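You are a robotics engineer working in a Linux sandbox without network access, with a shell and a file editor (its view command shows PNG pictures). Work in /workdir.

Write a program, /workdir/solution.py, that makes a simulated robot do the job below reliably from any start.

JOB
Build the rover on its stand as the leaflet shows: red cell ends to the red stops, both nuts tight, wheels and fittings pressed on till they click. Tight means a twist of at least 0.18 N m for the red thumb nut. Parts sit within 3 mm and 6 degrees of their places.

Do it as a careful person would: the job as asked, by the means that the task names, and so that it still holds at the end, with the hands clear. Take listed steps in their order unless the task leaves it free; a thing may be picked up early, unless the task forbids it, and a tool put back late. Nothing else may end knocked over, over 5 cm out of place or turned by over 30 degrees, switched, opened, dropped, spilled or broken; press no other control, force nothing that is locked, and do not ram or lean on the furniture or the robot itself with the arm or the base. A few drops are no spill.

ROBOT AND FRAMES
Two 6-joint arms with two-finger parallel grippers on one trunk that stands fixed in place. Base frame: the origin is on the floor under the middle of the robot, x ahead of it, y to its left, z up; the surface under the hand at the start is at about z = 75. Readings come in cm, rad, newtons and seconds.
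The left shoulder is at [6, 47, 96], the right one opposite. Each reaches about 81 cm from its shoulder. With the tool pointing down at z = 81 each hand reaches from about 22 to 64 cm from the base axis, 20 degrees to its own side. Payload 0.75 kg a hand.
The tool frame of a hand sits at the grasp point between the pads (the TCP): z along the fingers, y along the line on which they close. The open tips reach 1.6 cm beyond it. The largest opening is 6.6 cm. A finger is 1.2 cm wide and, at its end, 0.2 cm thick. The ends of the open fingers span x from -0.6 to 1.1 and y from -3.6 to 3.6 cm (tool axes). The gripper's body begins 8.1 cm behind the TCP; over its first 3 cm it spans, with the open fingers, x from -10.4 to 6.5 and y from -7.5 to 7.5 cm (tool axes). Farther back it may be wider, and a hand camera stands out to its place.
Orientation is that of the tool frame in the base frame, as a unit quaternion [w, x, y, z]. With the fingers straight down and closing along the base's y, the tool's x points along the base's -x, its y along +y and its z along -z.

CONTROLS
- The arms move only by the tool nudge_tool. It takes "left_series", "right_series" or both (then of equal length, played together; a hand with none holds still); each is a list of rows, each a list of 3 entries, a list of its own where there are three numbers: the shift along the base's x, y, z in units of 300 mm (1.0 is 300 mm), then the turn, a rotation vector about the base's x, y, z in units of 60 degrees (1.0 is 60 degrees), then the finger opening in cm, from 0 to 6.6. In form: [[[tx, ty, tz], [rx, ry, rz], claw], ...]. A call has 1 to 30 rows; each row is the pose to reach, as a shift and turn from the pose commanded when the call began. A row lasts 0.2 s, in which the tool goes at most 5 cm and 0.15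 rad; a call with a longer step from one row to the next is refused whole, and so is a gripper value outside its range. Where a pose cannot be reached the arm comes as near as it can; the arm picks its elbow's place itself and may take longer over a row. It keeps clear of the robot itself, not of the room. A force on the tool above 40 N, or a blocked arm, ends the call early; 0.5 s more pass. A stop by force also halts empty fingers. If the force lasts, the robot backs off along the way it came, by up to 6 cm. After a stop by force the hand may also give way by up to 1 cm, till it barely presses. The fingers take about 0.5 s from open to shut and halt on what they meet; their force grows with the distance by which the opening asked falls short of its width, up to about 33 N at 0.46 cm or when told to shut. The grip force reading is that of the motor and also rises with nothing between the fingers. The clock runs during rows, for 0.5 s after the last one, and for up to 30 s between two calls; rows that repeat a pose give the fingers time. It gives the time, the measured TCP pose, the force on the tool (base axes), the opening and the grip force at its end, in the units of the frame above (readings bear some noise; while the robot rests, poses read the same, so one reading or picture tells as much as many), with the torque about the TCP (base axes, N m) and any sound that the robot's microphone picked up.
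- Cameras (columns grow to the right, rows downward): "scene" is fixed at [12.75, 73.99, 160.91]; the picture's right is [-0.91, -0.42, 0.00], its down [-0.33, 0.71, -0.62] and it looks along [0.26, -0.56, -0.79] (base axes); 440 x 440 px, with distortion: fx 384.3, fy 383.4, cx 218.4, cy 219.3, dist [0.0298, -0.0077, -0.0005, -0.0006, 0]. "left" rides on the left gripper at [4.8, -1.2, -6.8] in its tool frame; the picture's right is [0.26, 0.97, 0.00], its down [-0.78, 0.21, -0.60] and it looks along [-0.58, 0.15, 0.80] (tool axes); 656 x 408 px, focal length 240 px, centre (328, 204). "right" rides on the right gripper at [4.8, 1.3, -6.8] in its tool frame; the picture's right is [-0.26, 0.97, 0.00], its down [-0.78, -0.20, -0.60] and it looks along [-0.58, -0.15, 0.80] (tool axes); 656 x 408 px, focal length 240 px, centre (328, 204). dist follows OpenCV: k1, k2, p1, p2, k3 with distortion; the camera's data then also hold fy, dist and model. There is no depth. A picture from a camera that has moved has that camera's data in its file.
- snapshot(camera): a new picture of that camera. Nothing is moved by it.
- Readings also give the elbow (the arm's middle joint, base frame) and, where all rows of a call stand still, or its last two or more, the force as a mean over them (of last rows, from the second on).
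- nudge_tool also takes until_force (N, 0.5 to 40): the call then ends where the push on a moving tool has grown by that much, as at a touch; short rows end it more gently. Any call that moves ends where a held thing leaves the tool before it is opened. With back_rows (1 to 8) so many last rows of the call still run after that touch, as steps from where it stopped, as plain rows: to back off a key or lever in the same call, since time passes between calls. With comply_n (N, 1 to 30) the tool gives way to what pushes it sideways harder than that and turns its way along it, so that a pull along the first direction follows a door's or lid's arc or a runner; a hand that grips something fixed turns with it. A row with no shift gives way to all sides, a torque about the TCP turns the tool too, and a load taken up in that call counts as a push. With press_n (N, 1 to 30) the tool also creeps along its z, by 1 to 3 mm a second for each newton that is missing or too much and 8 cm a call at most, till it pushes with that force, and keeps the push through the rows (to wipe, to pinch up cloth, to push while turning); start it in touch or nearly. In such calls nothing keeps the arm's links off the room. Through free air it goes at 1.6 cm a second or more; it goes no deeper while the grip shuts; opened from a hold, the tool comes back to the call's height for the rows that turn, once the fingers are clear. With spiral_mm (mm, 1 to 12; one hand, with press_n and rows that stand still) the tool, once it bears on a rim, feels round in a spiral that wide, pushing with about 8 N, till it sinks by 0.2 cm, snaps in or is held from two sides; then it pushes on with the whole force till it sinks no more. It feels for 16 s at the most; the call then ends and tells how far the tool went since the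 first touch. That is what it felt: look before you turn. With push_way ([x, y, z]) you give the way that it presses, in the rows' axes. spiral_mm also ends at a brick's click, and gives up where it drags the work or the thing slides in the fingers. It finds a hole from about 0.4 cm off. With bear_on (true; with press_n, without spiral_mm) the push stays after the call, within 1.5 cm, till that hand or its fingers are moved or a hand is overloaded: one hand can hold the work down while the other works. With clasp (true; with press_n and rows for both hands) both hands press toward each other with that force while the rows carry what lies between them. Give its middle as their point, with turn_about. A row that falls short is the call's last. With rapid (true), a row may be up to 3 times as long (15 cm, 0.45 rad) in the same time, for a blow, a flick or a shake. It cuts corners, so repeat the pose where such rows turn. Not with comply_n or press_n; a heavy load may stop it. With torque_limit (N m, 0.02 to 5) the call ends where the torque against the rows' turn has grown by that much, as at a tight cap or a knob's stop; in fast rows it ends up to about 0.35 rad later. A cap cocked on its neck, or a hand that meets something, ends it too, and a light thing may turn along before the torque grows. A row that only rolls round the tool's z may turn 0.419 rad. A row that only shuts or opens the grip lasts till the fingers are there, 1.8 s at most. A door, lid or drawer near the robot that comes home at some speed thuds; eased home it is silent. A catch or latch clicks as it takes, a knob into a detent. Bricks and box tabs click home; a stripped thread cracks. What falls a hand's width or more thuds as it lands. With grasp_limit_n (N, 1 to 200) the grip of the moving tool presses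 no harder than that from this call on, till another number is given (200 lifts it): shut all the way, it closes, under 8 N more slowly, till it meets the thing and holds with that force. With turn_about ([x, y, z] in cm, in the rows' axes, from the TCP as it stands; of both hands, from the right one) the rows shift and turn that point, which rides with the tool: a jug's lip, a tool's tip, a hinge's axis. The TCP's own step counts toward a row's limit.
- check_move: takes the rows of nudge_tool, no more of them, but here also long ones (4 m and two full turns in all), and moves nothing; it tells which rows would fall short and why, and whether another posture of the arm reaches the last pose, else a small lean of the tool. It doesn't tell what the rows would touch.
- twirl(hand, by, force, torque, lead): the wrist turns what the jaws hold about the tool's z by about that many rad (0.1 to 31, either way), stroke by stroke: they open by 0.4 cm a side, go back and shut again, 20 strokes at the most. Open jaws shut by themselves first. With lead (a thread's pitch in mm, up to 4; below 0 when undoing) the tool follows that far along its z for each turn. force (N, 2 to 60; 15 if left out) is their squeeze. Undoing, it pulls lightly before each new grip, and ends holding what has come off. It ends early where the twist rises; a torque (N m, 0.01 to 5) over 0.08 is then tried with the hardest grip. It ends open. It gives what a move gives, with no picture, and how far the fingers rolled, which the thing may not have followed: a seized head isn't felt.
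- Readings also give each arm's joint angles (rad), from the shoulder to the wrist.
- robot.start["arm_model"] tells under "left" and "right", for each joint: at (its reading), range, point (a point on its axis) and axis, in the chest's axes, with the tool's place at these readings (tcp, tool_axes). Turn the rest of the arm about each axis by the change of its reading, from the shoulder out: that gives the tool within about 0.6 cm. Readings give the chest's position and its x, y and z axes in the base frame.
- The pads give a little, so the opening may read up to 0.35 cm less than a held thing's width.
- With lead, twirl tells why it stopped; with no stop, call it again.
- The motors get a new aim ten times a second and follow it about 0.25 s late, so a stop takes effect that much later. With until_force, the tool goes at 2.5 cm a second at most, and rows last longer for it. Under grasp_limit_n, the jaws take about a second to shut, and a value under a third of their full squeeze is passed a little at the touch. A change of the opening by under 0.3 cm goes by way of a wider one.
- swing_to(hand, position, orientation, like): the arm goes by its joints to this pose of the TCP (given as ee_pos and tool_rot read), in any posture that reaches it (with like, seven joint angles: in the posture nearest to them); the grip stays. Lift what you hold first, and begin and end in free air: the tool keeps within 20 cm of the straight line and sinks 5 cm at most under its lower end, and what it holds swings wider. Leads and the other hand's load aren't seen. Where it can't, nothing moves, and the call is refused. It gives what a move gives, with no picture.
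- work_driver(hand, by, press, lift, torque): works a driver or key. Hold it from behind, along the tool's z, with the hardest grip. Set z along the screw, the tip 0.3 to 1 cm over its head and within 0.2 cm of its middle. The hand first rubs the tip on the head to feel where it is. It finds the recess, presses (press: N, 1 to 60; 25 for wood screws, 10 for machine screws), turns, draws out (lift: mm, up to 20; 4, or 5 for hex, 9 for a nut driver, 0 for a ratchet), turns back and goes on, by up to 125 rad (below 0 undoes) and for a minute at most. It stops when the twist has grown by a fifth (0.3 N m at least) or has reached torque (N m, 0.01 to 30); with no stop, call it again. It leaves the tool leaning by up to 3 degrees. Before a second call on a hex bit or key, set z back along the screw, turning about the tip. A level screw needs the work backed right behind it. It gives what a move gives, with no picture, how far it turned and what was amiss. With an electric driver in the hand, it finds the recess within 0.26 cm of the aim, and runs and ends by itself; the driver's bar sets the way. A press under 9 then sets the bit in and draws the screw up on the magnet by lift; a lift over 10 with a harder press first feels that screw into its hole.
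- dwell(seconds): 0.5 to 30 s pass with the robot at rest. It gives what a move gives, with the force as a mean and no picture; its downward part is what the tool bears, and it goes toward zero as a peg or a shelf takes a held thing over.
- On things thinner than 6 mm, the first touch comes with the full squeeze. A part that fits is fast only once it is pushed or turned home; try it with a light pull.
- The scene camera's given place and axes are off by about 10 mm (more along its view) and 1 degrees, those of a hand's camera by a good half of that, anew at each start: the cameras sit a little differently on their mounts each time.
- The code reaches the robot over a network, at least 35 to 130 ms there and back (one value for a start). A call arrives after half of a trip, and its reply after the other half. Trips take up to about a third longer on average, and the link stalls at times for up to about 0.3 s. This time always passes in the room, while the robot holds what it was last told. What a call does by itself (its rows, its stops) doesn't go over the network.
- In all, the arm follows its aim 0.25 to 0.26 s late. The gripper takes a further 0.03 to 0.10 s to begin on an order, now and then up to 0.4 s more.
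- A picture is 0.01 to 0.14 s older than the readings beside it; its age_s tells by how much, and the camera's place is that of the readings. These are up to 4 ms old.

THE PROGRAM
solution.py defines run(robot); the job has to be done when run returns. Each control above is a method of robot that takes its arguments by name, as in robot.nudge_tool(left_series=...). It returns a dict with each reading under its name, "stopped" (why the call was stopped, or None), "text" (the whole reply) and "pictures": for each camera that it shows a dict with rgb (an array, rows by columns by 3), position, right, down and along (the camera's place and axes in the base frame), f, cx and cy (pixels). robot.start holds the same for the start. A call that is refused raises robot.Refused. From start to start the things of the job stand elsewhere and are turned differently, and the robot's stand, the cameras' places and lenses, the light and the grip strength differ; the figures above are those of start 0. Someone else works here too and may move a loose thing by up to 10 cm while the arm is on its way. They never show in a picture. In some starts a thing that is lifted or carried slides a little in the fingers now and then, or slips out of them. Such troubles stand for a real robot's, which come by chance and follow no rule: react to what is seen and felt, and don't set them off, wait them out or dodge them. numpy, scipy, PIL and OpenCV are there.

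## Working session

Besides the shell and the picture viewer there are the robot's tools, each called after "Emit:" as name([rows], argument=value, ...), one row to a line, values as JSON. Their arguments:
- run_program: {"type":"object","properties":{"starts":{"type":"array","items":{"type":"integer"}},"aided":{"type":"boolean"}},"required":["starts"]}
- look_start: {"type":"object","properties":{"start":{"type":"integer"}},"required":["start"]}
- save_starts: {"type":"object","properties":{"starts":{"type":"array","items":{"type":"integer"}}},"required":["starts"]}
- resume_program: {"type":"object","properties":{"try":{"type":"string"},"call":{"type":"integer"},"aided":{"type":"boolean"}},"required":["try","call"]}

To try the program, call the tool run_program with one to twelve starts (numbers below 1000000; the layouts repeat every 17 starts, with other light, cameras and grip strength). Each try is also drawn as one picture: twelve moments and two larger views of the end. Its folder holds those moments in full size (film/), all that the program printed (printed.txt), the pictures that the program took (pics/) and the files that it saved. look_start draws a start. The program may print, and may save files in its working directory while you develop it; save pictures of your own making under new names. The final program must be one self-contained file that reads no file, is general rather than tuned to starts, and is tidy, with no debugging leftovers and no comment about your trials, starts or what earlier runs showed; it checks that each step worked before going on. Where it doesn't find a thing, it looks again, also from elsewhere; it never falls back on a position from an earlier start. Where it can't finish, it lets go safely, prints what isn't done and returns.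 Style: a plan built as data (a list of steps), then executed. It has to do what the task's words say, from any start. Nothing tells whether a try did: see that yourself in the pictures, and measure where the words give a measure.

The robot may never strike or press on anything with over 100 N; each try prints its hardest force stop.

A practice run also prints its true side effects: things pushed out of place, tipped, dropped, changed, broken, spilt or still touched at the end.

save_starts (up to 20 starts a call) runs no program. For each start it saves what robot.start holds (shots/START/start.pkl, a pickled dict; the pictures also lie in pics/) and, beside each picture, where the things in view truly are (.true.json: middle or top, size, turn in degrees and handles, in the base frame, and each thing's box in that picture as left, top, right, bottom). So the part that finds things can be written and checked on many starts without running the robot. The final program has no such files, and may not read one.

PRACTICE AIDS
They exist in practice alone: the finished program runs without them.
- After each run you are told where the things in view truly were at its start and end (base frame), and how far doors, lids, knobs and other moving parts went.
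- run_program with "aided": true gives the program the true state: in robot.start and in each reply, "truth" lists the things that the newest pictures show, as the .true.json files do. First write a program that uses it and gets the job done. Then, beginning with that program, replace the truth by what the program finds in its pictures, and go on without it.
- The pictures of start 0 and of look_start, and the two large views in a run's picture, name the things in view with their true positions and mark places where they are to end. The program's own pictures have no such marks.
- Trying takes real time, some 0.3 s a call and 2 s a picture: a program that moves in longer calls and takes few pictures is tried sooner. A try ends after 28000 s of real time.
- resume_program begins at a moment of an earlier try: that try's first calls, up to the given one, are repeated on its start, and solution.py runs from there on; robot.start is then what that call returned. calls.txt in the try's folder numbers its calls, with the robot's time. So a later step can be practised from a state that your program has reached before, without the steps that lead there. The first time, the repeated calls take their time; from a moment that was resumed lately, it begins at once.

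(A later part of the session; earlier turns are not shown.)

```bash
cd /workdir; cat src/e_world.py src/e_zchart.py
```

```text
# ---------------------------------------------------------------- what is known, and how well

def lever(offset):
    """Turns a step about one point into the same step about the point that lies offset from it."""
    x, y, z = offset
    out = np.eye(6)
    out[:3, 3:] = [[0, z, -y], [-z, 0, x], [y, -x, 0]]
    return out


def both(axes):
    return np.kron(np.eye(2), axes[:3, :3])


class Filter:
    """A Kalman filter over the errors of all frames: the arms, their cameras and the things."""

    def __init__(self):
        self.covariance, self.frames = np.zeros((0, 0)), []

    def enrol(self, frame, covariance):
        old = len(self.covariance)
        self.covariance = np.pad(self.covariance, (0, len(covariance)))
        self.covariance[old:, old:] = covariance
        self.frames.append(frame)
        return slice(old, len(self.covariance))

    def rewrite(self, slot, slopes, noise):
        """Makes the errors in a slot a linear function of the present errors, plus noise."""
        rows = slopes @ self.covariance
        own = rows @ slopes.T + noise
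        self.covariance[slot], self.covariance[:, slot] = rows, rows.T
        self.covariance[slot, slot] = own

    def correct(self, slopes, information, pull):
        shared = self.covariance @ slopes.T
        gain = shared @ np.linalg.inv(np.eye(len(slopes)) + information @ slopes @ shared)
        self.covariance -= gain @ information @ shared.T
        self.covariance = (self.covariance + self.covariance.T) / 2
        change = gain @ pull
        for frame in self.frames:
            frame.adjust(change[frame.slot])


class Frame:
    """An estimated pose that rides on a parent frame, or stands in the room if it has none."""

    def __init__(self, estimator, parent, local, covariance):
        self.filter, self.parent, self.local = estimator, parent, local
        self.slot = estimator.enrol(self, covariance)

    @property
    def pose(self):
        return self.local if self.parent is None else self.parent.pose @ self.local

    def adjust(self, change):
        self.local = moved(self.local, change)

    def slopes(self, about):
        """The frame's step about a point, for unit errors in the filter."""
        if self.parent is None:
            out, axes = np.zeros((6, len(self.filter.covariance))), np.eye(4)
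        else:
            out, axes = self.parent.slopes(about), self.parent.pose
        out[:, self.slot] += lever(about - self.pose[:3, 3]) @ both(axes)
        return out

    def doubt(self, other, about=None):
        """Slopes and covariance of this frame's step as seen from another."""
        about = self.pose[:3, 3] if about is None else about
        slopes = self.slopes(about) - (0 if other is None else other.slopes(about))
        return slopes, slopes @ self.filter.covariance @ slopes.T

    def attach(self, parent, noise):
        """Lets the frame ride on another from now on; the noise is in base axes."""
        outer = np.eye(4) if parent is None else parent.pose
        axes = both(outer).T
        self.filter.rewrite(self.slot, axes @ self.doubt(parent)[0], axes @ noise @ axes.T)
        self.parent, self.local = parent, inv(outer) @ self.pose

    def loosen(self, noise):
        """Lets the frame have moved by some amount, given in base axes."""
        axes = np.eye(6) if self.parent is None else both(self.parent.pose).T
        self.filter.covariance[self.slot, self.slot] += axes @ noise @ axes.T

    def reset(self, parent, local, covariance):
        self.parent, self.local = parent, local
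        self.filter.rewrite(self.slot, np.zeros((6, len(self.filter.covariance))), covariance)

    def measure(self, other, found, guess, covariance, floor):
        """Takes in a fit, made from a guess with that covariance, whose own error is at least floor."""
        pull = found.information @ step_between(self.pose, found.pose) + np.linalg.solve(covariance, step_between(guess, found.pose))
        damping = np.linalg.inv(np.eye(6) + found.information @ floor)
        self.filter.correct(self.doubt(other)[0], damping @ found.information, damping @ pull)

    def confine(self, where, covariance):
        """Takes in that the frame's parent holds it near some pose."""
        self.measure(self.parent, Fit(where, information=np.linalg.inv(covariance)), where, covariance, 0 * covariance)


class ToolFrame(Frame):
    """The true pose of a tool: its reading, corrected for the joints' offsets and a small local error."""

    OFFSETS, WOBBLE = np.eye(6) * (1.7 * DEG) ** 2, spread(0.08, 0.25)

    def __init__(self, estimator, linkage):
        self.filter, self.linkage, self.parent = estimator, linkage, None
        self.offsets, self.wobble, self.joints, self.read, self.local = np.zeros(6), np.zeros(6), None, None, None
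        self.slot = estimator.enrol(self, np.kron(np.diag([1, 0]), self.OFFSETS) + np.kron(np.diag([0, 1]), self.WOBBLE))

    def take(self, joints, place):
        if self.joints is not None:
            travel = np.abs(joints - self.joints).max()
            kept = np.exp(-travel / 0.5 - 0.02 * (travel > 0.0025))
            slopes = np.zeros((6, len(self.filter.covariance)))
            slot = slice(self.slot.start + 6, self.slot.stop)
            slopes[:, slot] = kept * np.eye(6)
            self.filter.rewrite(slot, slopes, (1 - kept ** 2) * self.WOBBLE)
            self.wobble = kept * self.wobble
        self.read = pose(place, self.linkage.tool(joints)[:3, :3])
        exact = self.linkage.joints(self.read)
        self.joints = exact if np.abs(exact - joints).max() < 0.01 else joints
        self.adjust(np.zeros(12))

    def adjust(self, change):
        self.offsets, self.wobble = self.offsets + change[:6], self.wobble + change[6:]
        if self.joints is not None:
            bent = self.linkage.tool(self.joints + self.offsets) @ inv(self.linkage.tool(self.joints))
            self.local = moved(bent @ self.read, self.wobble)

    def joints_for(self, tools):
        """The joint readings at which the tool truly has some poses."""
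        tools = np.array(tools)
        tools[..., :3, 3] -= self.wobble[:3]
        tools[..., :3, :3] = turn(-self.wobble[3:]) @ tools[..., :3, :3]
        return self.linkage.joints(tools) - self.offsets

    def pose_at(self, joints):
        return moved(self.linkage.tool(joints + self.offsets), self.wobble)

    def slopes(self, about):
        out = np.zeros((6, len(self.filter.covariance)))
        out[:, self.slot] = lever(about - self.local[:3, 3]) @ np.c_[self.linkage.jacobian(self.joints + self.offsets), np.eye(6)]
        return out


class Thing(Frame):
    def __init__(self, estimator, kind):
        super().__init__(estimator, None, np.eye(4), np.eye(6))
        self.kind, self.credit, self.seen_in = kind, 0.0, None
        self.taken_from, self.lost, self.fitted = None, False, False

    @property
    def middle(self):
        return carry(self.pose, self.kind.middle)

    def solids(self):
        return placed(self.kind.solids, self.pose)

    def spin(self, toward):
        """Turns the frame as near to some pose as the thing's symmetry allows."""
        own = inv(self.pose) @ toward
        angle = np.arctan2(own[1, 0] - own[0, 1], own[0, 0] + own[1, 1])
        self.local = self.local @ rot_z(angle if self.kind.round else PI * round(angle / PI))

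    def might_be(self, where, seen_from):
        offset = carry(where, self.kind.middle) - self.middle
        covariance = self.doubt(seen_from, self.middle)[1][:3, :3] + 0.4 ** 2 * np.eye(3)
        axes = [2] if self.kind.round else [0, 1, 2]
        alike = (np.abs if self.kind is STAND else np.array)((where[:3, axes] * self.pose[:3, axes]).sum(0))
        return offset @ np.linalg.solve(covariance, offset) < 16 and alike.min() > 0.9


class Candidate:
    """A fit of some kind of thing in one view."""

    def __init__(self, quality, found, guess, covariance, camera):
        self.quality, self.found, self.guess, self.covariance, self.camera = quality, found, guess, covariance, camera

    def seen_from(self, camera):
        """Fit, guess and covariance for a newer estimate of the camera's pose."""
        since = camera @ inv(self.camera)
        axes, old = both(since), self.found
        found = Fit(since @ old.pose, old.score, old.count, axes @ old.information @ axes.T)
        return found, since @ self.guess, axes @ self.covariance @ axes.T


def camera_of(picture):
    axes = np.array([picture[name] for name in ("right", "down", "along")]).T
    return pose(picture["position"], Rotation.from_matrix(axes).as_matrix())


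class Eye:
    """A hand's tool frame and the camera that rides on it."""

    MOUNT = spread([0.35, 0.3, 0.6], 0.45)

    def __init__(self, estimator, side, reply):
        self.side, self.linkage = side, Linkage(side)
        self.tool = ToolFrame(estimator, self.linkage)
        self.take(reply)
        self.mount = inv(self.tool.read) @ camera_of(reply["pictures"][side])
        self.lens = Frame(estimator, self.tool, self.mount, self.MOUNT)
        self.greys, self.calibrations = [], 0

    def take(self, reply):
        self.tool.take(np.delete(reply[self.side + "_joint angles"], 2), reply[self.side + "_ee_pos"])
        self.gap = reply[self.side + "_finger_gap"]

    def aim(self, view):
        """Gives a view the newest estimate of where it was taken from."""
        view.camera = self.lens.pose
        view.blockers = placed(fingers(self.gap) + knuckles(self.gap), self.tool.pose)

    def view(self, picture):
        read = camera_of(picture) @ inv(self.mount)
        self.tool.take(self.linkage.joints(read), read[:3, 3])
        pixels = picture["rgb"][::4, ::4].reshape(-1, 3).astype(float)
        pale = pixels[(pixels.max(1) > 70) & (pixels.min(1) > 0.65 * pixels.max(1))]
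        if len(pale) > 500 and len(self.greys) < 12:
            self.greys.append(np.median(pale, 0))
        view = View(picture, self.lens.pose, GREY / np.median(self.greys or [GREY], 0))
        self.aim(view)
        view.block(view.blockers)
        return view

    def calibrate(self, view):
        """Finds the camera's place on the hand from the outline of the fingers."""
        view.camera, view.blockers = self.lens.pose, []
        tool = self.tool.pose
        covariance = 1.5 * self.tool.doubt(self.lens)[1] + spread(0.03, 0.1)
        ends = fingers(self.gap, (TIP[2], -2.2))
        guesses = [moved(tool, np.linalg.cholesky(covariance) @ offset)
                   for offset in np.random.default_rng(0).normal(size=(4, 6)) * [[0], [.7], [.7], [.7]]]
        found, guess = max(((fit([view], ends, guess, covariance, rounds=4, riders=fingers(self.gap, (-2.2, -6))), guess)
                            for guess in guesses), key=lambda pair: pair[0].score)
        if found.score > 0.62:
            self.tool.measure(self.lens, found, guess, covariance, spread([0.04, 0.03, 0.08], 0.4))
        self.aim(view)
        view.block(view.blockers)
        return found.score


def sight_errors(camera, kind, where, quality):
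    """The least error of a thing's pose as found in one picture."""
    middle = carry(where, kind.middle)
    way = middle - camera[:3, 3]
    across = 0.3 * norm(way) / 240 / min(quality, 1) ** 2.5
    floor = spread(across, 1.5 * across / kind.size / DEG)
    floor[:3, :3] += np.outer(way, way) * (across / kind.size) ** 2
    arm = lever(where[:3, 3] - middle)
    return arm @ floor @ arm.T


class World:
    """The things that were found, and how pictures bear on them."""

    def __init__(self):
        self.filter, self.things, self.hints, self.chart = Filter(), [], [], Chart()

    def of(self, kind):
        return [thing for thing in self.things if thing.kind is kind]

    def riders(self, base):
        """The parts that are fitted on a thing, or on one another upon it."""
        direct = [thing for thing in self.things if thing.parent is base]
        return direct + [rider for thing in direct for rider in self.riders(thing)]

    def in_front(self, view, middle, size, without=(), seen_in=None):
        """The solids of the things that may hide a ball; with seen_in, only of things seen in that view."""
        eye, out = view.camera[:3, 3], []
        way, distance = unit(middle - eye), norm(middle - eye)
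        for thing in self.things:
            offset = thing.middle - eye
            along = offset @ way
            if thing not in without and seen_in in (None, thing.seen_in) and along - thing.kind.size < distance + size \
                    and norm(offset - along * way) < thing.kind.size + size * max(along, 0) / distance + 0.5:
                out += thing.solids()
        return out

    def observe(self, eye, view, thing, slack=None, least=0.62):
        """Measures a thing where it is believed to be: True if seen, False if not there, None if out of sight."""
        eye.aim(view)
        kind, where = thing.kind, thing.pose
        if (thing.middle - view.camera[:3, 3]) @ view.camera[:3, 2] < 1:
            return None
        riders = self.riders(thing) if kind is not STAND else []
        load = [solid for rider in riders for solid in placed(rider.kind.solids, inv(where) @ rider.pose)]
        others = self.in_front(view, thing.middle, kind.size, [thing, *riders])
        share = filling(view, kind, where, others)[1]
        covariance = 3 * thing.doubt(eye.lens)[1] + spread(0.04, 0.4) + (0 if slack is None else slack)
        sideways = view.camera[:3, :2].T @ thing.doubt(eye.lens, thing.middle)[1][:3, :3] @ view.camera[:3, :2]
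        if share < 0.15 or np.sqrt(np.trace(sideways)) > 0.05 * norm(thing.middle - view.camera[:3, 3]):
            return None
        found = fit([view], kind.solids + load, where, covariance, others)
        quality = found.score * filling(view, kind, found.pose, others + placed(load, found.pose))[0] / kind.clarity
        self.last = found, quality, share
        if found.count < 25 or quality < least:
            return False if share > 0.5 else None
        if slack is not None:
            thing.loosen(slack)
        thing.measure(eye.lens, found, where, covariance, sight_errors(view.camera, kind, where, quality * share ** 0.3))
        thing.credit, thing.seen_in = thing.credit + quality * share, view
        return True

    def check_ends(self, eye, view, thing):
        """Turns a thing end for end if the picture suits that better."""
        eye.aim(view)
        kind, covariance = thing.kind, spread(0.25, 3)
        others, found = self.in_front(view, thing.middle, kind.size, [thing]), []
        for guess in [thing.pose] + kind.twins(thing.pose):
            result = fit([view], kind.solids, guess, covariance, others)
            quality = result.score * filling(view, kind, result.pose, others)[0] / kind.clarity
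            found.append(Candidate(quality, result, guess, covariance, view.camera))
        if found[-1].quality > found[0].quality + 0.04:
            self.adopt(eye, view, thing, found[-1], True)

    def candidates(self, eye, view, kind, rests, wanted, without=None):
        """Fits of a kind of thing that lies somewhere in view, the best first."""
        eye.aim(view)
        out, camera = [], view.camera[:3, 3]
        taken = view.cover([s for thing in self.things if thing.seen_in is view for s in thing.solids()])
        for rest in rests:
            guesses = scan(view, kind, rest, wanted, taken, 2 + kind.count)
            for guess in guesses + [other for guess in guesses[:kind.count + 1] for other in kind.twins(guess)]:
                middle = carry(guess, kind.middle)
                others = self.in_front(view, middle, kind.size, [without], view)
                if filling(view, kind, guess, others)[1] < 0.4:
                    continue
                own = eye.lens.doubt(None, middle)[1]
                way = (middle - camera) / (camera[2] - middle[2]) * np.sqrt(own[2, 2] + 0.3)
                covariance = spread(0.3 + 0.03 * kind.size, (2.5, 2.5, 7))
                covariance[:3, :3] += np.outer(way, way)
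                covariance[3:5, 3:5] += own[3:5, 3:5]
                arm = lever(guess[:3, 3] - middle)
                covariance = arm @ covariance @ arm.T
                for depth in (0, -1.2, 1.2) if norm(way) * kind.size > 8 else (0,):
                    start = pose(depth * way) @ guess
                    found = fit([view], kind.solids, start, covariance, others, rounds=4, tries=2500)
                    fill, share = filling(view, kind, found.pose, others)
                    if found.count >= 20 and share > (0.5 if kind.size > 8 else 0.65):
                        quality = found.score * fill / kind.clarity * min(1, 0.5 + 0.7 * share)
                        out.append(Candidate(quality, found, start, covariance, view.camera))
        return sorted(out, key=lambda candidate: -candidate.quality)

    def overlapping(self, kind, where):
        """The known things that fill some of the room which such a thing would take."""
        apart = [norm(thing.middle - carry(where, kind.middle)) for thing in self.things]
        return [thing for thing, distance in zip(self.things, apart) if distance < 1.7 or distance < thing.kind.size + kind.size
                and (thing.kind.hull.distance(carry(inv(thing.pose) @ where, kind.coarse)) < 0.3).mean() > 0.3]

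    def adopt(self, eye, view, thing, candidate, afresh):
        """Measures a thing by a candidate; afresh forgets all but that it lies on the table or on a tray."""
        eye.aim(view)
        found, guess, covariance = candidate.seen_from(view.camera)
        kind = thing.kind
        if afresh:
            height, lean = kind.flatness
            rest = max(kind.rests, key=lambda rest: rest[2, :3] @ guess[2, :3])
            level = pose(carry(found.pose, kind.middle), turn_onto(found.pose[:3, :3] @ rest[2, :3], UP) @ found.pose[:3, :3])
            level[2, 3] = TABLE + kind.raised + carry(rest, kind.middle)[2]
            thing.reset(None, level @ pose(-kind.middle), spread((20, 20, height), (lean, lean, 40)))
            thing.credit = 0
        elif kind.round or kind is STAND:
            thing.spin(found.pose)
        floor = sight_errors(view.camera, kind, found.pose, 0.85 * candidate.quality)
        thing.measure(eye.lens, found, guess, covariance, floor)
        thing.credit, thing.seen_in = thing.credit + candidate.quality, view

    def discover(self, eye, view, kind, rests):
        """Takes in the things of a kind that a view shows and that weren't yet seen in it."""
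        for candidate in self.candidates(eye, view, kind, rests, lambda cells: cells[:, 0] > 0):
            eye.aim(view)
            where = candidate.seen_from(view.camera)[0].pose
            rivals = self.overlapping(kind, where)
            if any(rival.seen_in is view for rival in rivals):
                continue
            if candidate.quality < 0.76:
                if candidate.quality > 0.4:
                    self.hints.append((candidate.quality, kind, where))
                continue
            same = [thing for thing in self.of(kind) if thing.seen_in is not view and thing.might_be(where, eye.lens)]
            if len(same) == 1:
                self.adopt(eye, view, same[0], candidate, False)
            elif not same and all(rival.credit < candidate.quality * (3 if rival.kind is kind else 1) for rival in rivals):
                self.things = [thing for thing in self.things if thing not in rivals] + [Thing(self.filter, kind)]
                self.adopt(eye, view, self.things[-1], candidate, True)


class Chart:
    """The table from above, in cells of 1 cm: where it is bare, and where the leaflet's easel stands."""

    CELLS = np.stack(np.meshgrid(np.arange(*AREA[0]), np.arange(*AREA[1]), TABLE, indexing="ij"), -1)[:, :, 0]

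    def __init__(self):
        self.bare, self.paper = np.zeros(self.CELLS.shape[:2], bool), np.zeros(self.CELLS.shape[:2])
        self.easel = np.zeros((0, 3))

    def cell(self, points):
        at = np.rint(points[..., :2] - self.CELLS[0, 0, :2]).astype(int).clip(0, np.array(self.bare.shape) - 1)
        return at[..., 0], at[..., 1]

    def add(self, view):
        pixels, offsets = view.project(self.CELLS), self.CELLS - view.camera[:3, 3]
        spots, distance = view.spot(pixels), np.linalg.norm(offsets, axis=2)
        seen = view.open(pixels) & (offsets @ view.camera[:3, 2] > 3)
        colours = view.soft[spots]
        pale = (colours.min(2) > 0.75 * colours.max(2)) & (colours.max(2) > 70)
        calm = cv2.blur(view.edges[0].max(0), (5, 5))[spots] < 0.12
        self.bare |= seen & pale & calm & (distance < 42)
        warmth = (colours[..., 0] - colours[..., 1]) / (colours.max(2) + 20)
        self.paper += seen * (ramp(warmth, 0.01, 0.04) * (2 - calm) - pale * calm) * ramp(distance, 70, 30)

    def find_easel(self):
        """Puts points on the sheet whose foot has paper behind it and none before or beside it."""
        paper, best = np.tanh(self.paper), (-np.inf, None)
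        along, across = (a.ravel() for a in np.meshgrid(np.arange(-23.5, 24), np.arange(-3.5, 5)))
        inside = np.where((np.abs(along) < 20.5) & (across > 0), 1, -1)
        feet = self.CELLS[(self.CELLS[..., 0] > 58) & (np.abs(self.CELLS[..., 1] - 20) < 25)]
        for yaw in np.arange(-28, 29, 2) * DEG:
            scores = paper[self.cell(feet[:, None] + carry(rot_z(yaw), np.c_[across, along, 0 * along]))] @ inside
            best = max(best, (scores.max(), pose(feet[scores.argmax()]) @ rot_z(yaw)), key=lambda entry: entry[0])
        self.easel = carry(best[1], [(0.25 * z - 1, y, z) for z in range(32) for y in range(-22, 23)])

    def room(self):
        """For each cell, how far it is to the nearest one that isn't bare."""
        return cv2.distanceTransform(np.pad(self.bare, 1).astype(np.uint8), cv2.DIST_L2, 5)[1:-1, 1:-1]

    def grazing(self, tool, gap):
        """The cost of the hand's body hanging low over rims, holders and other clutter."""
        corners = carry(tool, hand_shape(round(gap, 1))[1][16:])
        return 3 * (ramp(corners[:, 2] - TABLE, 2.6, 1.2) * (self.room()[self.cell(corners)] < 1.5)).max()
```

```bash
cd /workdir; cat src/f_arm.py src/g_planner.py
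```

```text
# ---------------------------------------------------------------- moving an arm

class Trouble(Exception):
    """Something didn't go as planned; the step may be tried anew."""


class Arm(Eye):
    """Moves by joint readings. Friction leaves each joint behind its command, so the rows lead by that much."""

    PLAY = np.array([4.6, 3.0, 6.8, 2.0, 2.2, 4.5]) / 1000
    PLAY_PER_CM = np.array([0, 0.17, 0, 0, 0, 0]) / 1000
    SAG = np.array([0, 19.0, 8.4, 0.5, 2.0, -1.3]) / 1000
    SCATTER = np.array([2.0, 2.0, 3.0, 2.5, 3.0, 3.0]) / 1000
    STIFFNESS = np.array([170, 190, 175, 50, 50, 15.0])

    def __init__(self, robot, estimator, side):
        self.robot = robot
        super().__init__(estimator, side, robot.start)
        self.claw, self.held, self.grip, self.heard = WIDEST, None, None, ""
        self.sag = self.SAG.copy()
        self.lose_command()

    @property
    def joints(self):
        return self.tool.joints

    @property
    def pose(self):
        return self.tool.pose

    def take(self, reply):
        super().take(reply)
        self.force, self.torque = (np.array(reply[self.side + name]) for name in ("_contact_force", "_torque"))

    def lose_command(self):
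        """Guesses the commanded joints after a call that left them unknown."""
        self.command, self.sag_doubt = self.joints - self.sag, np.full(6, 0.012 ** 2)

    def call(self, control, **arguments):
        reply = getattr(self.robot, control)(**arguments)
        self.take(reply)
        self.heard += " " + str(reply.get("heard") or "")
        return reply

    def send(self, commands, **options):
        """Leads the commanded joints through some postures; tells why the arm stopped early, if it did."""
        tools = [self.linkage.tool(self.command)]
        for command in commands:
            tools += list(between(tools[-1], self.linkage.tool(command), 4.9, 0.147))
        while len(tools) > 1:
            rows = []
            for tool in tools[1:31]:
                step = step_between(tools[0], tool)
                if norm(step[3:]) > 2.8:
                    break
                rows.append([(step[:3] / 30).tolist(), (step[3:] * 3 / PI).tolist(), float(self.claw)])
            reply = self.call("nudge_tool", **{self.side + "_series": rows}, **options)
            stopped = reply["stopped"] or next((key for key in reply if "out of reach" in key), None)
            if stopped:
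                self.lose_command()
                return stopped
            tools = tools[len(rows):]
        self.command = commands[-1]
        return None

    def play(self, posture):
        tool = self.linkage.tool(posture)
        return self.PLAY + self.PLAY_PER_CM * norm((tool[:3, 3] - 12 * tool[:3, 2] - self.linkage.shoulder)[:2])

    def follow(self, path, push=None, **options):
        """Goes through postures, one a row. With push (N for each row, base axes) it is taken to end in touch."""
        lead, last, commands, before = np.zeros(6), self.joints, [], self.joints
        for k, posture in enumerate(path):
            moving = np.abs(posture - last) > 0.0009
            lead, last = np.where(moving, np.sign(posture - last), lead), np.where(moving, posture, last)
            extra = 0 if push is None else self.linkage.jacobian(posture)[:3].T @ push[k] / 100 / self.STIFFNESS
            commands.append(posture - self.sag + lead * self.play(posture) + extra)
        stopped = self.send(commands + commands[-1:], **options)
        self.sag_doubt = self.sag_doubt + (0.02 * np.abs(self.joints - before).max()) ** 2 + 0.0009 ** 2
        if not stopped and push is None:
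            off = self.joints - path[-1]
            off += (lead == 0) * np.sign(off) * self.play(path[-1])
            gain = ((lead != 0) | (np.abs(self.joints - before) > 0.004)) / (1 + self.SCATTER ** 2 / self.sag_doubt)
            self.sag = np.clip(self.sag + gain * off, self.SAG - 0.05, self.SAG + 0.05)
            self.sag_doubt = (1 - gain) * self.sag_doubt
        return stopped

    def postures(self, tools):
        path = self.tool.joints_for(tools)
        if (path < LOWEST).any() or (path > HIGHEST).any() or (path[:, 2] + self.tool.offsets[2] < CRANK + 0.05).any() \
                or np.abs(np.diff(np.r_[[self.joints], path], axis=0)).max() > 1:
            raise Trouble("a pose is out of reach")
        return path

    def line(self, *targets, stride=1.5):
        """Goes straight to poses through free air."""
        tools = [self.pose]
        for target in targets:
            tools += list(between(tools[-1], target, stride, 0.1))
        self.free(self.postures(tools[1:]))

    def free(self, path):
        stopped = self.follow(path)
        if stopped:
            raise Trouble(f"the {self.side} arm stopped: {stopped}")

    def bear(self, target):
        """Goes straight and slowly to a pose where it may touch something."""
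        path = self.postures(between(self.pose, target, 0.3, 0.05))
        stopped = self.follow(path, np.zeros((len(path), 3)))
        if stopped:
            raise Trouble(f"the {self.side} arm stopped: {stopped}")

    def miss(self, target, point=TIP):
        return carry(target, point) - carry(self.pose, point)

    def settle(self, target, tolerance, along=None, point=TIP):
        """Corrects the pose till a point of the hand is near its aim; along one direction it may be farther off."""
        for attempt in range(12):
            miss = self.miss(target, point)
            if along is not None:
                miss -= 0.7 * along * (miss @ along)
            if norm(miss) < tolerance * (1 + attempt / 12) and norm(step_between(self.pose, target)[3:]) < 0.7 * DEG:
                return
            self.line(target)

    def jaws(self, opening, **options):
        self.claw = float(np.clip(opening, 0, WIDEST))
        self.send([self.command], **options)

    def relax(self):
        """Takes the command back to where the arm is, so that it no longer pushes."""
        self.send([self.joints - self.sag])

    def snapshot(self):
        return self.view(self.robot.snapshot(camera=self.side)["pictures"][self.side])


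# ---------------------------------------------------------------- grips, and room for the hand

X, Y, Z = np.eye(3)
SPINS = np.array([rot_z(k * PI / 20) for k in range(40)])


@functools.cache
def hand_shape(gap):
    solids = fingers(gap) + knuckles(gap) + HAND_BODY
    return np.array([s.planes for s in solids]), np.concatenate([s.corners for s in solids])


def clearance(tool, gap, points):
    """How far some points are from the fingers and from the rest of the hand."""
    local = (points - tool[:3, 3]) @ tool[:3, :3]
    local = local[(np.abs(local[:, :2]) < (13, 10)).all(1) & (local[:, 2] < 3.5) & (local[:, 2] > -26)]
    planes = hand_shape(round(gap, 1))[0]
    distance = (local @ planes[..., :3].reshape(-1, 3).T + planes[..., 3].ravel()).reshape(-1, len(planes), 6).max(2)
    return distance[:, :2].min(initial=2), distance[:, 2:].min(initial=2.5)


def headroom(tools, gap):
    """How high the fingers and the rest of the hand are over the table."""
    heights = tools[..., 2, :3] @ hand_shape(round(gap, 1))[1].T + tools[..., 2, 3:] - TABLE
    return heights[..., :16].min(-1), heights[..., 16:].min(-1)


def crowding(finger_room, body_room):
    cost = 2 * ramp(finger_room, 0.35, 0) ** 2 + 3 * ramp(body_room, 2.2, 0.4) ** 2
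    return np.where((finger_room > 0) & (body_room > 0.4), cost, np.inf)


class Grip:
    """A way to hold a thing: the tool's pose in the thing's frame, the thing's width there and the opening before."""

    def __init__(self, tool, width, opening, cost):
        self.tool, self.width, self.opening, self.cost = tool, width, opening, cost


def grips(point, closing, approach, width, depth, leans=(0, 15, -15, 30, -30), room=0.6, cost=0.0, tip=TIP):
    """Grips whose tips pass a point by some depth, leaning about the line on which they close."""
    out = []
    for lean, sign in itertools.product(leans, SIGNS):
        y, z = sign * np.array(closing, float), turn(np.array(closing) * lean * DEG) @ approach
        tool = pose(point + depth * z, np.array([np.cross(y, z), y, z]).T) @ pose(-tip)
        out.append(Grip(tool, width, min(width + 2 * room, WIDEST), cost + (lean / 40) ** 2))
    return out


WIDE = (0, 15, -15, 30, -30, 42, -42)
GRIPS = {
    STAND: grips((0, 0, 0.45), Y, -Z, 5.15, 0.33, room=0.55),
    CHASSIS: [g for s in SIGNS for g in grips((6.2 * s, 0, 1.35), X, -Z, 3.3, 0, (0, 15, -15), 0.3)],
    MOTOR: grips((0, 0, 2.6), Y, X, 2.44, 0.5, WIDE, 0.45) + grips((0, 0, 2.6), Y, Z, 2.44, 0.5, (45, -45), cost=1)[:2]
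    + grips((0, 0, 3.6), Y, -Z, 2.5, 0.5, (45,), cost=1),
    CELL: grips((0, 0, 3.25), Y, X, 1.8, 0.4, WIDE, 0.5) + grips((0, 0, 3.6), Y, -Z, 1.8, 0.4, (45,), cost=1),
    BUMPER: grips((0.15, 0, 1.95), Y, -Z, 3.16, 0, WIDE + (52, -52)),
    DECK: [g for a in range(0, 180, 30) for g in grips((2.4, 0, 1.5), rot_z(a * DEG)[:3, 0], -Z, 2.56, 0.3)],
    NUT: grips((0, 0, 1.0), Y, -Z, 2.55, 0.3, (0, 12, -12, 24, -24, 40, -40), tip=TIP * Z),
    SENSOR: grips((-0.54, 0, 2.15), Y, -Z, 4.5, 0.55, (0, 20, -20, 35, -35, 45, -45, 50, -50, 55, -55, 70, -70, 90, -90, -110, 135, -135), 0.45),
    BOARD: [g for x in (0, -1.5, 1.5) for g in grips((x, 0, 1.19), Y, -Z, 4.8, 0.45, WIDE, cost=abs(x) / 2)],
    ANTENNA: grips((0, 0, 2.5), Y, -Z, 1.2, 0.4, WIDE + (55, -55, 70, -70), 0.8),
    LIDAR: grips((0, 0, 2.0), Y, -Z, 4.76, 0.45, WIDE + (50, -50)),
    WHEEL: grips((0, 0, 2.3), Y, X, 5.88, 0.4, (0, 8, -8, 15, -15, 22, -22, 30, -30, 42, -42, 55, -55, 90, -90))
    + grips((-2.55, 0, 2.3), Z, X, 2.2, 0.55, (0, 20, -20, 40, -40), 0.5, 0.8),
}


def hand_poses(arm, kind, where, obstacles, run_up=None):
    """For each grip on a thing at some pose, the least cost of holding it there, and the tool's pose for that."""
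    spins, out = SPINS if kind.round else SPINS[:1], []
    for grip in GRIPS[kind]:
        tools = where @ spins @ grip.tool
        back = tools.copy()
        back[:, :3, 3] -= 3.5 * tools[:, :3, 2] if run_up is None else run_up
        costs = strain(arm.tool.joints_for(tools)) + 0.3 * strain(arm.tool.joints_for(back)) + grip.cost / 2
        costs += 2.5 * (1 + tools[:, 2, 2]) + crowding(*headroom(tools, grip.opening))
        costs += 1.5 * ramp(unit(tools[:, :3, :3] @ (arm.mount[:3, 3] - TIP))[:, 2], 0.6, 0.1)
        best = np.inf, None
        for k in np.argsort(costs):
            if costs[k] >= best[0]:
                break
            room = np.minimum(clearance(tools[k], grip.opening, obstacles), clearance(back[k], grip.opening, obstacles))
            if costs[k] + crowding(*room) < best[0]:
                best = costs[k] + crowding(*room), tools[k]
        out.append(best)
    return np.array([cost for cost, _ in out]), [tool for _, tool in out]


def joint_way(arm, postures):
    """Rows along straight lines of the joints, from the present posture through some others."""
    path = [arm.joints]
    for posture in postures:
        start = path[-1]
        tools = [arm.linkage.tool(start + (posture - start) * share) for share in np.linspace(0, 1, 7)]
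        steps = np.array([step_between(a, b) for a, b in zip(tools, tools[1:])])
        count = int(6 * max(np.linalg.norm(steps[:, :3], axis=1).max() / 4.2, np.linalg.norm(steps[:, 3:], axis=1).max() / 0.13)) + 1
        path += [start + (posture - start) * (k + 1) / count for k in range(count)]
    return np.array(path[1:-1] + [path[-1] + (path[-2] - path[-1]) * share for share in (0.4, 0.1, 0)])


def way_room(arm, path, obstacles, tree):
    """For each posture on a path, how far the hand and what it holds stay from everything else."""
    rooms = []
    for posture in path:
        tool = arm.tool.pose_at(posture)
        room = min(*clearance(tool, max(arm.gap, arm.claw), obstacles), *headroom(tool, WIDEST))
        if arm.held is not None:
            load = carry(tool @ arm.held.local, arm.held.kind.coarse)
            room = min(room, load[:, 2].min() - TABLE - 0.8, tree.query(load, distance_upper_bound=2.5)[0].min() - 0.4)
        rooms.append(room)
    return np.array(rooms)


def plan_way(arm, target, obstacles):
    """A path of postures to a tool pose that keeps clear of some points, over them if need be."""
    goal, tree, best = arm.tool.joints_for(target), cKDTree(obstacles), (-np.inf, None)
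    needed = min(1.9, *way_room(arm, [arm.joints, goal], obstacles, tree) - 0.1)
    inward = unit((arm.linkage.shoulder - (target[:3, 3] + arm.pose[:3, 3]) / 2) * [1, 1, 0])
    for rise, pull in ((0, 0), (2, 0), (5, 0), (9, 0), (5, 6), (13, 6), (9, 13), (16, 13)):
        level = max(target[2, 3], arm.pose[2, 3]) + rise
        vias = []
        for end in (arm.pose, target) if rise else ():
            for extra in (0, 2, 4, 7, 10):
                via = arm.tool.joints_for(pose((pull + extra) * inward + (level - end[2, 3]) * UP) @ end)
                if np.isfinite(strain(via)):
                    vias.append(via)
                    break
        path = joint_way(arm, vias + [goal])
        fine = np.concatenate([path, (path + np.r_[[arm.joints], path[:-1]]) / 2])
        room = way_room(arm, fine, obstacles, tree).min()
        if room >= needed:
            return path
        best = max(best, (room, path), key=lambda entry: entry[0])
    if best[0] < min(needed, 0.5):
        raise Trouble("no clear way for the hand")
    return best[1]
```

```bash
cd /workdir; cat src/h_skills.py
```

```text
# ---------------------------------------------------------------- looking, taking and setting down

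PARKED = {"left": pose((30, 52, 104)) @ DOWN, "right": pose((30, -48, 104)) @ DOWN}

# Places (x, y), headings and leans from which each hand looks the table over.
SURVEY = {"left": ((41, 46, 0, -8), (33, 62, 0, -8), (31, 30, -10, -8), (45, 27, -15, 0), (33, 10, -20, -8)),
          "right": ((44, -4, 25, -5), (42, -16, 10, -8), (31, -14, 10, -8), (53, -22, 10, 12))}


class Workshop:
    """Both arms and the world: finds things, takes them and carries them."""

    def __init__(self, robot):
        self.robot, self.world = robot, World()
        self.arms = {side: Arm(robot, self.world.filter, side) for side in ("left", "right")}
        self.slots, self.last_grip = [], None
        self.shunned = {kind: np.zeros(2 * len(GRIPS[kind])) for kind in KIT}

    def obstacles(self, near=None, without=None):
        """Points on all that isn't held; close together around some place."""
        out = [self.world.chart.easel, np.zeros((1, 3))]
        for thing in self.world.things:
            if thing is not without and all(thing is not arm.held for arm in self.arms.values()):
                out.append(carry(thing.pose, thing.kind.coarse))
                if near is not None and norm(thing.middle - near) < thing.kind.size + 7:
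                    fine = carry(thing.pose, thing.kind.fine)
                    out.append(fine[np.linalg.norm(fine - near, axis=1) < 7])
        return np.concatenate(out)

    def travel(self, arm, target, opening=None):
        """Takes a hand to a pose by a clear way, after getting the other one out of the way."""
        for other in self.arms.values():
            if other is not arm and min(norm((other.pose - end)[:2, 3]) for end in (target, arm.pose)) < 36 \
                    and norm((other.pose - PARKED[other.side])[:3, 3]) > 5:
                other.free(plan_way(other, PARKED[other.side], self.obstacles()))
        path = plan_way(arm, target, self.obstacles())
        arm.claw = arm.claw if opening is None else opening
        arm.free(path)

    def look(self, arm, *first):
        """Takes a picture and measures some things in it; returns it with what came of each."""
        view = arm.snapshot()
        if arm.held is None and arm.gap > 6.4 and arm.calibrations < 5:
            arm.calibrations += arm.calibrate(view) > 0.62
        return view, *[self.world.observe(arm, view, thing) for thing in first]

    def view_from(self, arm, point, distance, slant=10, swing=0):
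        """A reachable tool pose from which the camera has a point in its free middle field."""
        away = point - arm.linkage.shoulder
        for lean in range(slant, 70, 6):
            tool = rot_z(np.arctan2(away[1], away[0]) + swing * DEG) @ rot_y((16 - lean) * DEG) @ DOWN
            sight = tool[:3, :3] @ unit([-0.3, -0.13 * arm.linkage.sign, 1])
            tool[:3, 3] = point - distance * sight - tool[:3, :3] @ arm.lens.local[:3, 3]
            if strain(arm.tool.joints_for(tool)) < 2:
                return tool
        return None

    def sweep(self, arm, tool, kinds, every_rest=False):
        """Looks from a pose: measures the known things and seeks some kinds."""
        self.travel(arm, self.within_reach(arm, tool), WIDEST)
        view = self.look(arm)[0]
        for kind in sorted(KIT, key=lambda kind: (kind.count > 1 and arm.side == "right" and not self.linked(), KIT.index(kind))):
            unseen = [thing for thing in self.world.of(kind) if not self.world.observe(arm, view, thing)]
            if kind.count > 1 and arm.side == "right" and not self.linked():
                continue
            if kind in kinds or any(exposure(view, kind, thing.pose)[2] > 0.5 for thing in unseen):
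                self.world.discover(arm, view, kind, range(len(kind.rests) if every_rest else 1))
        arm.aim(view)
        self.world.chart.add(view)

    def linked(self):
        """Whether it is known how the two arms stand to each other."""
        left, right = self.arms.values()
        return np.trace(right.tool.doubt(left.tool, np.array([45, 0, TABLE]))[1][:2, :2]) < 1.0

    def lacking(self, credit=0.0):
        return [kind for kind in KIT if sum(thing.credit > credit for thing in self.world.of(kind)) < kind.count]

    def survey(self):
        """Finds the whole kit."""
        for side, views in SURVEY.items():
            arm = self.arms[side]
            for stand in self.world.of(STAND)[:1] * (side == "right"):
                for distance in (30, 36, 42):
                    tool = self.view_from(arm, stand.middle, distance, 30)
                    if tool is not None and not self.linked():
                        self.sweep(arm, tool, [])
            for x, y, yaw, lean in views:
                self.sweep(arm, pose((x, y, 98)) @ rot_z(yaw * DEG) @ rot_y(-lean * DEG) @ DOWN, self.lacking(1.6))
        self.world.chart.find_easel()
        for kind in self.lacking():
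            self.seek(kind)
        if not self.world.of(STAND):
            raise Trouble("the stand isn't to be found")
        for kind in KIT:
            for thing in sorted(self.world.of(kind), key=lambda thing: -thing.credit)[kind.count:]:
                self.world.things.remove(thing)

    def look_at(self, point, distance, slant=10, swing=0):
        """The nearest free arm that can look at a point, and the tool's pose for that."""
        for arm in sorted(self.arms.values(), key=lambda arm: norm(arm.linkage.shoulder - point)):
            tool = self.view_from(arm, point, distance, slant, swing)
            if tool is not None and arm.held is None and min(*clearance(tool, WIDEST, self.obstacles()), *headroom(tool, WIDEST)) > 1.9:
                return arm, tool
        return None

    def seek(self, kind):
        """Looks for missing things: closely where a picture hinted at one, then all over the table."""
        hints = sorted((hint for hint in self.world.hints if hint[1] is kind), key=lambda hint: -hint[0])
        places = []
        for _, _, where in hints:
            middle = carry(where, kind.middle)
            if not self.world.overlapping(kind, where) and all(norm(middle - place) > 5 for place in places):
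                places.append(middle)
        views = [(place, 19 + kind.size, 25, 0) for place in places[:4]]
        views += [(np.array([x, y, TABLE]), 28, 20, swing) for swing in (0, 40) for x in (58, 36)
                  for y in ((-30, -12, 6, 24, 42, 60, 76) if x > 40 else (76, 60, 42, 24, 6, -12, -30))]
        for view in views:
            found = self.look_at(*view) if kind in self.lacking() else None
            if found:
                self.sweep(*found, [kind], True)

    def relocate(self, arm, view, thing):
        """Seeks a thing near where it was, lying in any way; tells if it was found."""
        kind, was = thing.kind, thing.middle
        for other in self.world.things:
            if other is not thing and other.seen_in is not view and norm(other.middle - was) < 22:
                self.world.observe(arm, view, other)
        found = self.world.candidates(arm, view, kind, range(len(kind.rests)),
                                      lambda cells: np.linalg.norm((cells - was)[:, :2], axis=1) < 16, thing)
        for candidate in found:
            if candidate.quality > 0.76 and not any(other.seen_in is view for other in self.world.overlapping(kind, candidate.found.pose)):
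                self.world.adopt(arm, view, thing, candidate, True)
                return True
        return False

    def recover(self, thing):
        """Finds a thing that isn't where it was, looking from several places."""
        was = thing.middle * [1, 1, 0] + TABLE * UP
        for distance, slant, swing in ((27, 10, 0), (24, 25, 50), (24, 25, -50), (34, 15, 0), (18, 10, 0)):
            found = self.look_at(was, distance, slant, swing)
            if found:
                self.travel(*found, WIDEST)
                if self.relocate(found[0], self.look(found[0])[0], thing):
                    thing.lost = False
                    return
        self.world.things.remove(thing)
        self.seek(thing.kind)
        raise Trouble(f"the {thing.kind.name} isn't where it was")

    def costs(self, kind, where, without, run_up=None):
        """Costs and tool poses, for each arm and grip, of holding a thing at some pose."""
        middle = carry(where, kind.middle)
        obstacles = self.obstacles(middle, without)
        obstacles = obstacles[np.linalg.norm(obstacles - middle, axis=1) < 30]
        found = [hand_poses(arm, kind, where, obstacles, run_up) for arm in self.arms.values()]
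        costs, tools = np.concatenate([costs for costs, _ in found]), [tool for _, tools in found for tool in tools]
        for k, tool in enumerate(tools):
            if tool is not None and headroom(tool, WIDEST)[1] < 2.6:
                costs[k] += self.world.chart.grazing(tool, WIDEST)
        return costs + self.shunned[kind], tools

    def bare_spots(self, thing):
        """A few places with room for a thing, away from the stand and handy for the left arm."""
        cells, room = Chart.CELLS, self.world.chart.room()
        for other in self.world.things:
            if other is not thing:
                reach = 15.5 if other.kind is STAND else min(other.kind.size, 6)
                room = np.minimum(room, np.linalg.norm((cells - other.middle)[..., :2], axis=2) - reach)
        away = np.linalg.norm((cells - self.arms["left"].linkage.shoulder)[..., :2], axis=2)
        merit = np.where((room > 0.7 * thing.kind.size + 1) & (cells[..., 0] > 28), np.minimum(room, 6) - np.abs(away - 42) / 5, -np.inf)
        spots = []
        while len(spots) < 5 and merit.max() > -2:
            spots.append(cells.reshape(-1, 3)[merit.argmax()] + 0.2 * UP)
            merit[np.linalg.norm(cells - spots[-1], axis=2) < 8] = -np.inf
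        return spots

    def resting_places(self, thing):
        """Poses in which a thing could be set down; what can roll goes only between the tray's ridges."""
        kind, obstacles, out = thing.kind, self.obstacles(without=thing), []
        rest = kind.rests[kind is ANTENNA]
        rolls = kind.round and abs(rest[2, 2]) < 0.5
        options = []
        for spot, yaw in self.slots + [(spot, 0) for spot in self.bare_spots(thing) if not rolls]:
            if rolls:
                options += [(spot, yaw - np.arctan2(rest[1, 2], rest[0, 2]) + k * PI) for k in range(2)]
            else:
                options += [(spot, k * PI / 6) for k in range(1 if kind.round else 12)]
        for spot, yaw in options:
            where = pose(spot) @ rot_z(yaw) @ pose(-carry(rest, kind.pivot) * [1, 1, 0]) @ rest
            near = obstacles[np.linalg.norm(obstacles - spot, axis=1) < kind.size + 4]
            if not len(near) or kind.hull.distance(carry(inv(where), near)).min() > 1.0:
                out.append(where)
        return out

    def route(self, thing, goal_costs, aside=False):
        """The first leg of the cheapest way to a goal: arm, grip, tool pose, and where to set the thing down, if at all."""
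        kind = thing.kind
        costs, tools = self.costs(kind, thing.pose, thing)
        total, relay = costs + goal_costs + (np.inf if aside else 0), None
        if total.min() > 6.5:
            stand = self.world.of(STAND)[0]
            places = [where for where in self.resting_places(thing) if not aside or norm(where[:2, 3] - stand.middle[:2]) > 18]
            if places:
                table = np.array([self.costs(kind, where, thing)[0] for where in places])
                onward = (table + goal_costs).min(1)
                for _ in range(2):
                    onward = np.minimum(onward, (table + (table + onward[:, None]).min(0) + 2.5).min(1))
                sums = costs + table + onward[:, None] + 2
                if sums.min() < total.min():
                    place = sums.min(1).argmin()
                    total, relay = sums[place], places[place]
        if np.isinf(total.min()):
            raise Trouble(f"no grip takes the {kind.name} to its place")
        k, count = total.argmin(), len(GRIPS[kind])
        self.last_grip = kind, k
        return list(self.arms.values())[k // count], GRIPS[kind][k % count], tools[k], relay

    def take(self, thing, arm, grip, tool):
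        """Grips a thing; tells False if a closer look shows that it lies otherwise than planned for."""
        kind, planned = thing.kind, thing.pose
        for back, opening in ((7, WIDEST), (kind.size / 3 + 1.8, max(grip.opening, min(WIDEST, grip.width + 2.5)))):
            aim = self.grip_pose(thing, grip, tool) @ shift(z=-back)
            if back == 7:
                self.travel(arm, self.within_reach(arm, aim), opening)
            else:
                arm.claw = opening
                arm.line(self.within_reach(arm, aim))
            view, seen = self.look(arm, thing)
            if back == 7 and seen:
                self.world.check_ends(arm, view, thing)
            if not seen and not self.relocate(arm, view, thing):
                self.recover(thing)
                return False
            axes = [2] if kind.round else [0, 1, 2]
            if norm(carry(planned, kind.middle) - thing.middle) > 2.5 or (planned[:3, axes] * thing.pose[:3, axes]).sum(0).min() < 0.985:
                return False
        aim = self.grip_pose(thing, grip, tool)
        arm.claw = grip.opening
        near = aim @ shift(z=-min(back, 2.0))
        arm.line(near)
        arm.settle(near, 0.12, aim[:3, 2])
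        arm.line(aim, stride=0.7)
        arm.settle(aim, 0.14)
        self.note_spot(thing)
        arm.jaws(0)
        if abs(arm.gap - grip.width + 0.12) > 0.45:
            arm.jaws(grip.opening)
            arm.line(aim @ shift(z=-4))
            thing.loosen(spread(0.5, 8))
            raise Trouble(f"the fingers missed the {kind.name}")
        thing.attach(arm.tool, spread(0.15, 3))
        arm.held, arm.grip, arm.heard = thing, grip, ""
        return True

    def lift(self, arm, height=3.5):
        arm.line(self.within_reach(arm, shift(z=height) @ arm.pose))

    @staticmethod
    def grip_pose(thing, grip, like):
        """The tool's pose for a grip, turned about a round thing's axis so as to be like another pose."""
        if not thing.kind.round:
            return thing.pose @ grip.tool
        return nearest_spin(thing.pose, like @ inv(grip.tool)) @ grip.tool

    @staticmethod
    def within_reach(arm, tool):
        """A pose, drawn toward the shoulder as far as the arm needs."""
        inward = unit((arm.linkage.shoulder - tool[:3, 3]) * [1, 1, 0])
        for _ in range(12):
            if arm.tool.joints_for(tool)[2] + arm.tool.offsets[2] > CRANK + 0.22:
                break
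            tool = pose(0.4 * inward) @ tool
        return tool

    def note_spot(self, thing):
        """Remembers where a thing is taken from, and the slot or the bare floor that it leaves."""
        kind, where, chart = thing.kind, thing.pose, self.world.chart
        if thing.taken_from is None and kind in (MOTOR, CELL, WHEEL) and abs(where[2, 2]) < 0.2:
            self.slots.append((np.r_[carry(where, kind.pivot)[:2], TABLE + 0.45], np.arctan2(where[1, 2], where[0, 2])))
        if thing.taken_from is None and kind is CHASSIS:
            chart.bare[chart.cell(carry(where, kind.fine * 0.9))] = True
        if thing.parent is None:
            thing.taken_from = where

    def holds(self, arm, view=None):
        """Measures the held thing anew, as it may have slid; tells if it was seen."""
        view = view or self.look(arm)[0]
        return any(self.world.observe(arm, view, arm.held, spread(*slack), least)
                   for slack, least in (((0.05, 1), 0.55), ((0.3, 7), 0.55), ((0.6, 14), 0.6), ((0.05, 1), 0.4)))

    def check_hold(self, arm, *others):
        """Measures the held thing and some others; tells which of these were seen."""
        thing = arm.held
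        if arm.gap < arm.grip.width * 0.5 - 0.2:
            raise Trouble(f"the {thing.kind.name} slipped out")
        view = self.look(arm)[0]
        seen = [self.world.observe(arm, view, other, least=0.45) for other in others]
        if not self.holds(arm, view):
            raise Trouble(f"the {thing.kind.name} isn't seen in the fingers")
        return view, *seen

    def in_sight(self, arm, tool, thing):
        """What share of a thing the camera would show from a tool pose, past the hand and its load."""
        lens = Lens(tool @ arm.lens.local, middle=(328, 204), shape=(408, 656))
        lens.blockers = placed(fingers(arm.gap) + knuckles(arm.gap), tool)
        load = [] if arm.held is None else placed(arm.held.kind.solids, tool @ arm.held.local)
        return exposure(lens, thing.kind, thing.pose, load)[2] * np.isfinite(strain(arm.tool.joints_for(tool)))

    def peek(self, arm, over, base):
        """Measures a thing that the load would hide from a pose by looking past the load; tells if that was needed."""
        if self.in_sight(arm, over, base) > 0.2:
            return False
        obstacles = self.obstacles()
        tree, options = cKDTree(obstacles), []
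        for aside, k in itertools.product((7, 11, 15, 19), range(8)):
            tool = pose(aside * rot_z(k * PI / 4)[:3, 0] + 3 * UP) @ over
            if way_room(arm, [arm.tool.joints_for(tool)], obstacles, tree)[0] > 1.5:
                options.append((min(self.in_sight(arm, tool, base), 0.8) - 0.015 * aside, tool))
        if options:
            self.travel(arm, max(options, key=lambda option: option[0])[1])
        if not options or not self.check_hold(arm, base)[1]:
            raise Trouble(f"the {base.kind.name} isn't seen")
        return True

    def let_go(self, arm, parent=None):
        """Opens the fingers and draws the hand back."""
        thing = arm.held
        arm.jaws(arm.grip.opening)
        thing.attach(parent, spread(0.1, 2))
        arm.held = None
        arm.line(self.within_reach(arm, arm.pose @ shift(z=-4.5)))

    def set_down(self, arm, where, sure=True):
        """Lays the held thing down; from a little higher if it isn't sure how that sits in the fingers."""
        thing, k = arm.held, GRIPS[arm.held.kind].index(arm.grip)
        tool = hand_poses(arm, thing.kind, where, self.obstacles(carry(where, thing.kind.middle)))[1][k]
        tool = self.hand_for(arm, where, arm.pose) if tool is None else tool
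        self.travel(arm, self.within_reach(arm, shift(z=3) @ tool))
        if sure:
            self.check_hold(arm)
        arm.line(shift(z=1.2) @ self.hand_for(arm, where, tool))
        arm.bear(shift(z=-0.2 if sure else 0.4) @ self.hand_for(arm, where, tool))
        self.let_go(arm)
        thing.loosen(spread(0.2, 3))
        thing.lost = not sure

    @staticmethod
    def hand_for(arm, where, like):
        """The tool's pose that gives the held thing some pose."""
        thing = arm.held
        return (nearest_spin(where, like @ thing.local) if thing.kind.round else where) @ inv(thing.local)

    def fetch(self, thing, goal_costs, aside=False):
        """Gets a thing into a hand that suits a goal, setting it down and taking it anew where need be; or lays it aside."""
        for _ in range(9):
            if thing.lost:
                self.recover(thing)
            arm, grip, tool, relay = self.route(thing, goal_costs, aside)
            if self.take(thing, arm, grip, tool):
                self.lift(arm)
                if relay is not None:
                    self.set_down(arm, relay)
                if relay is None or aside:
                    return arm
        raise Trouble(f"the {thing.kind.name} couldn't be taken")
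```

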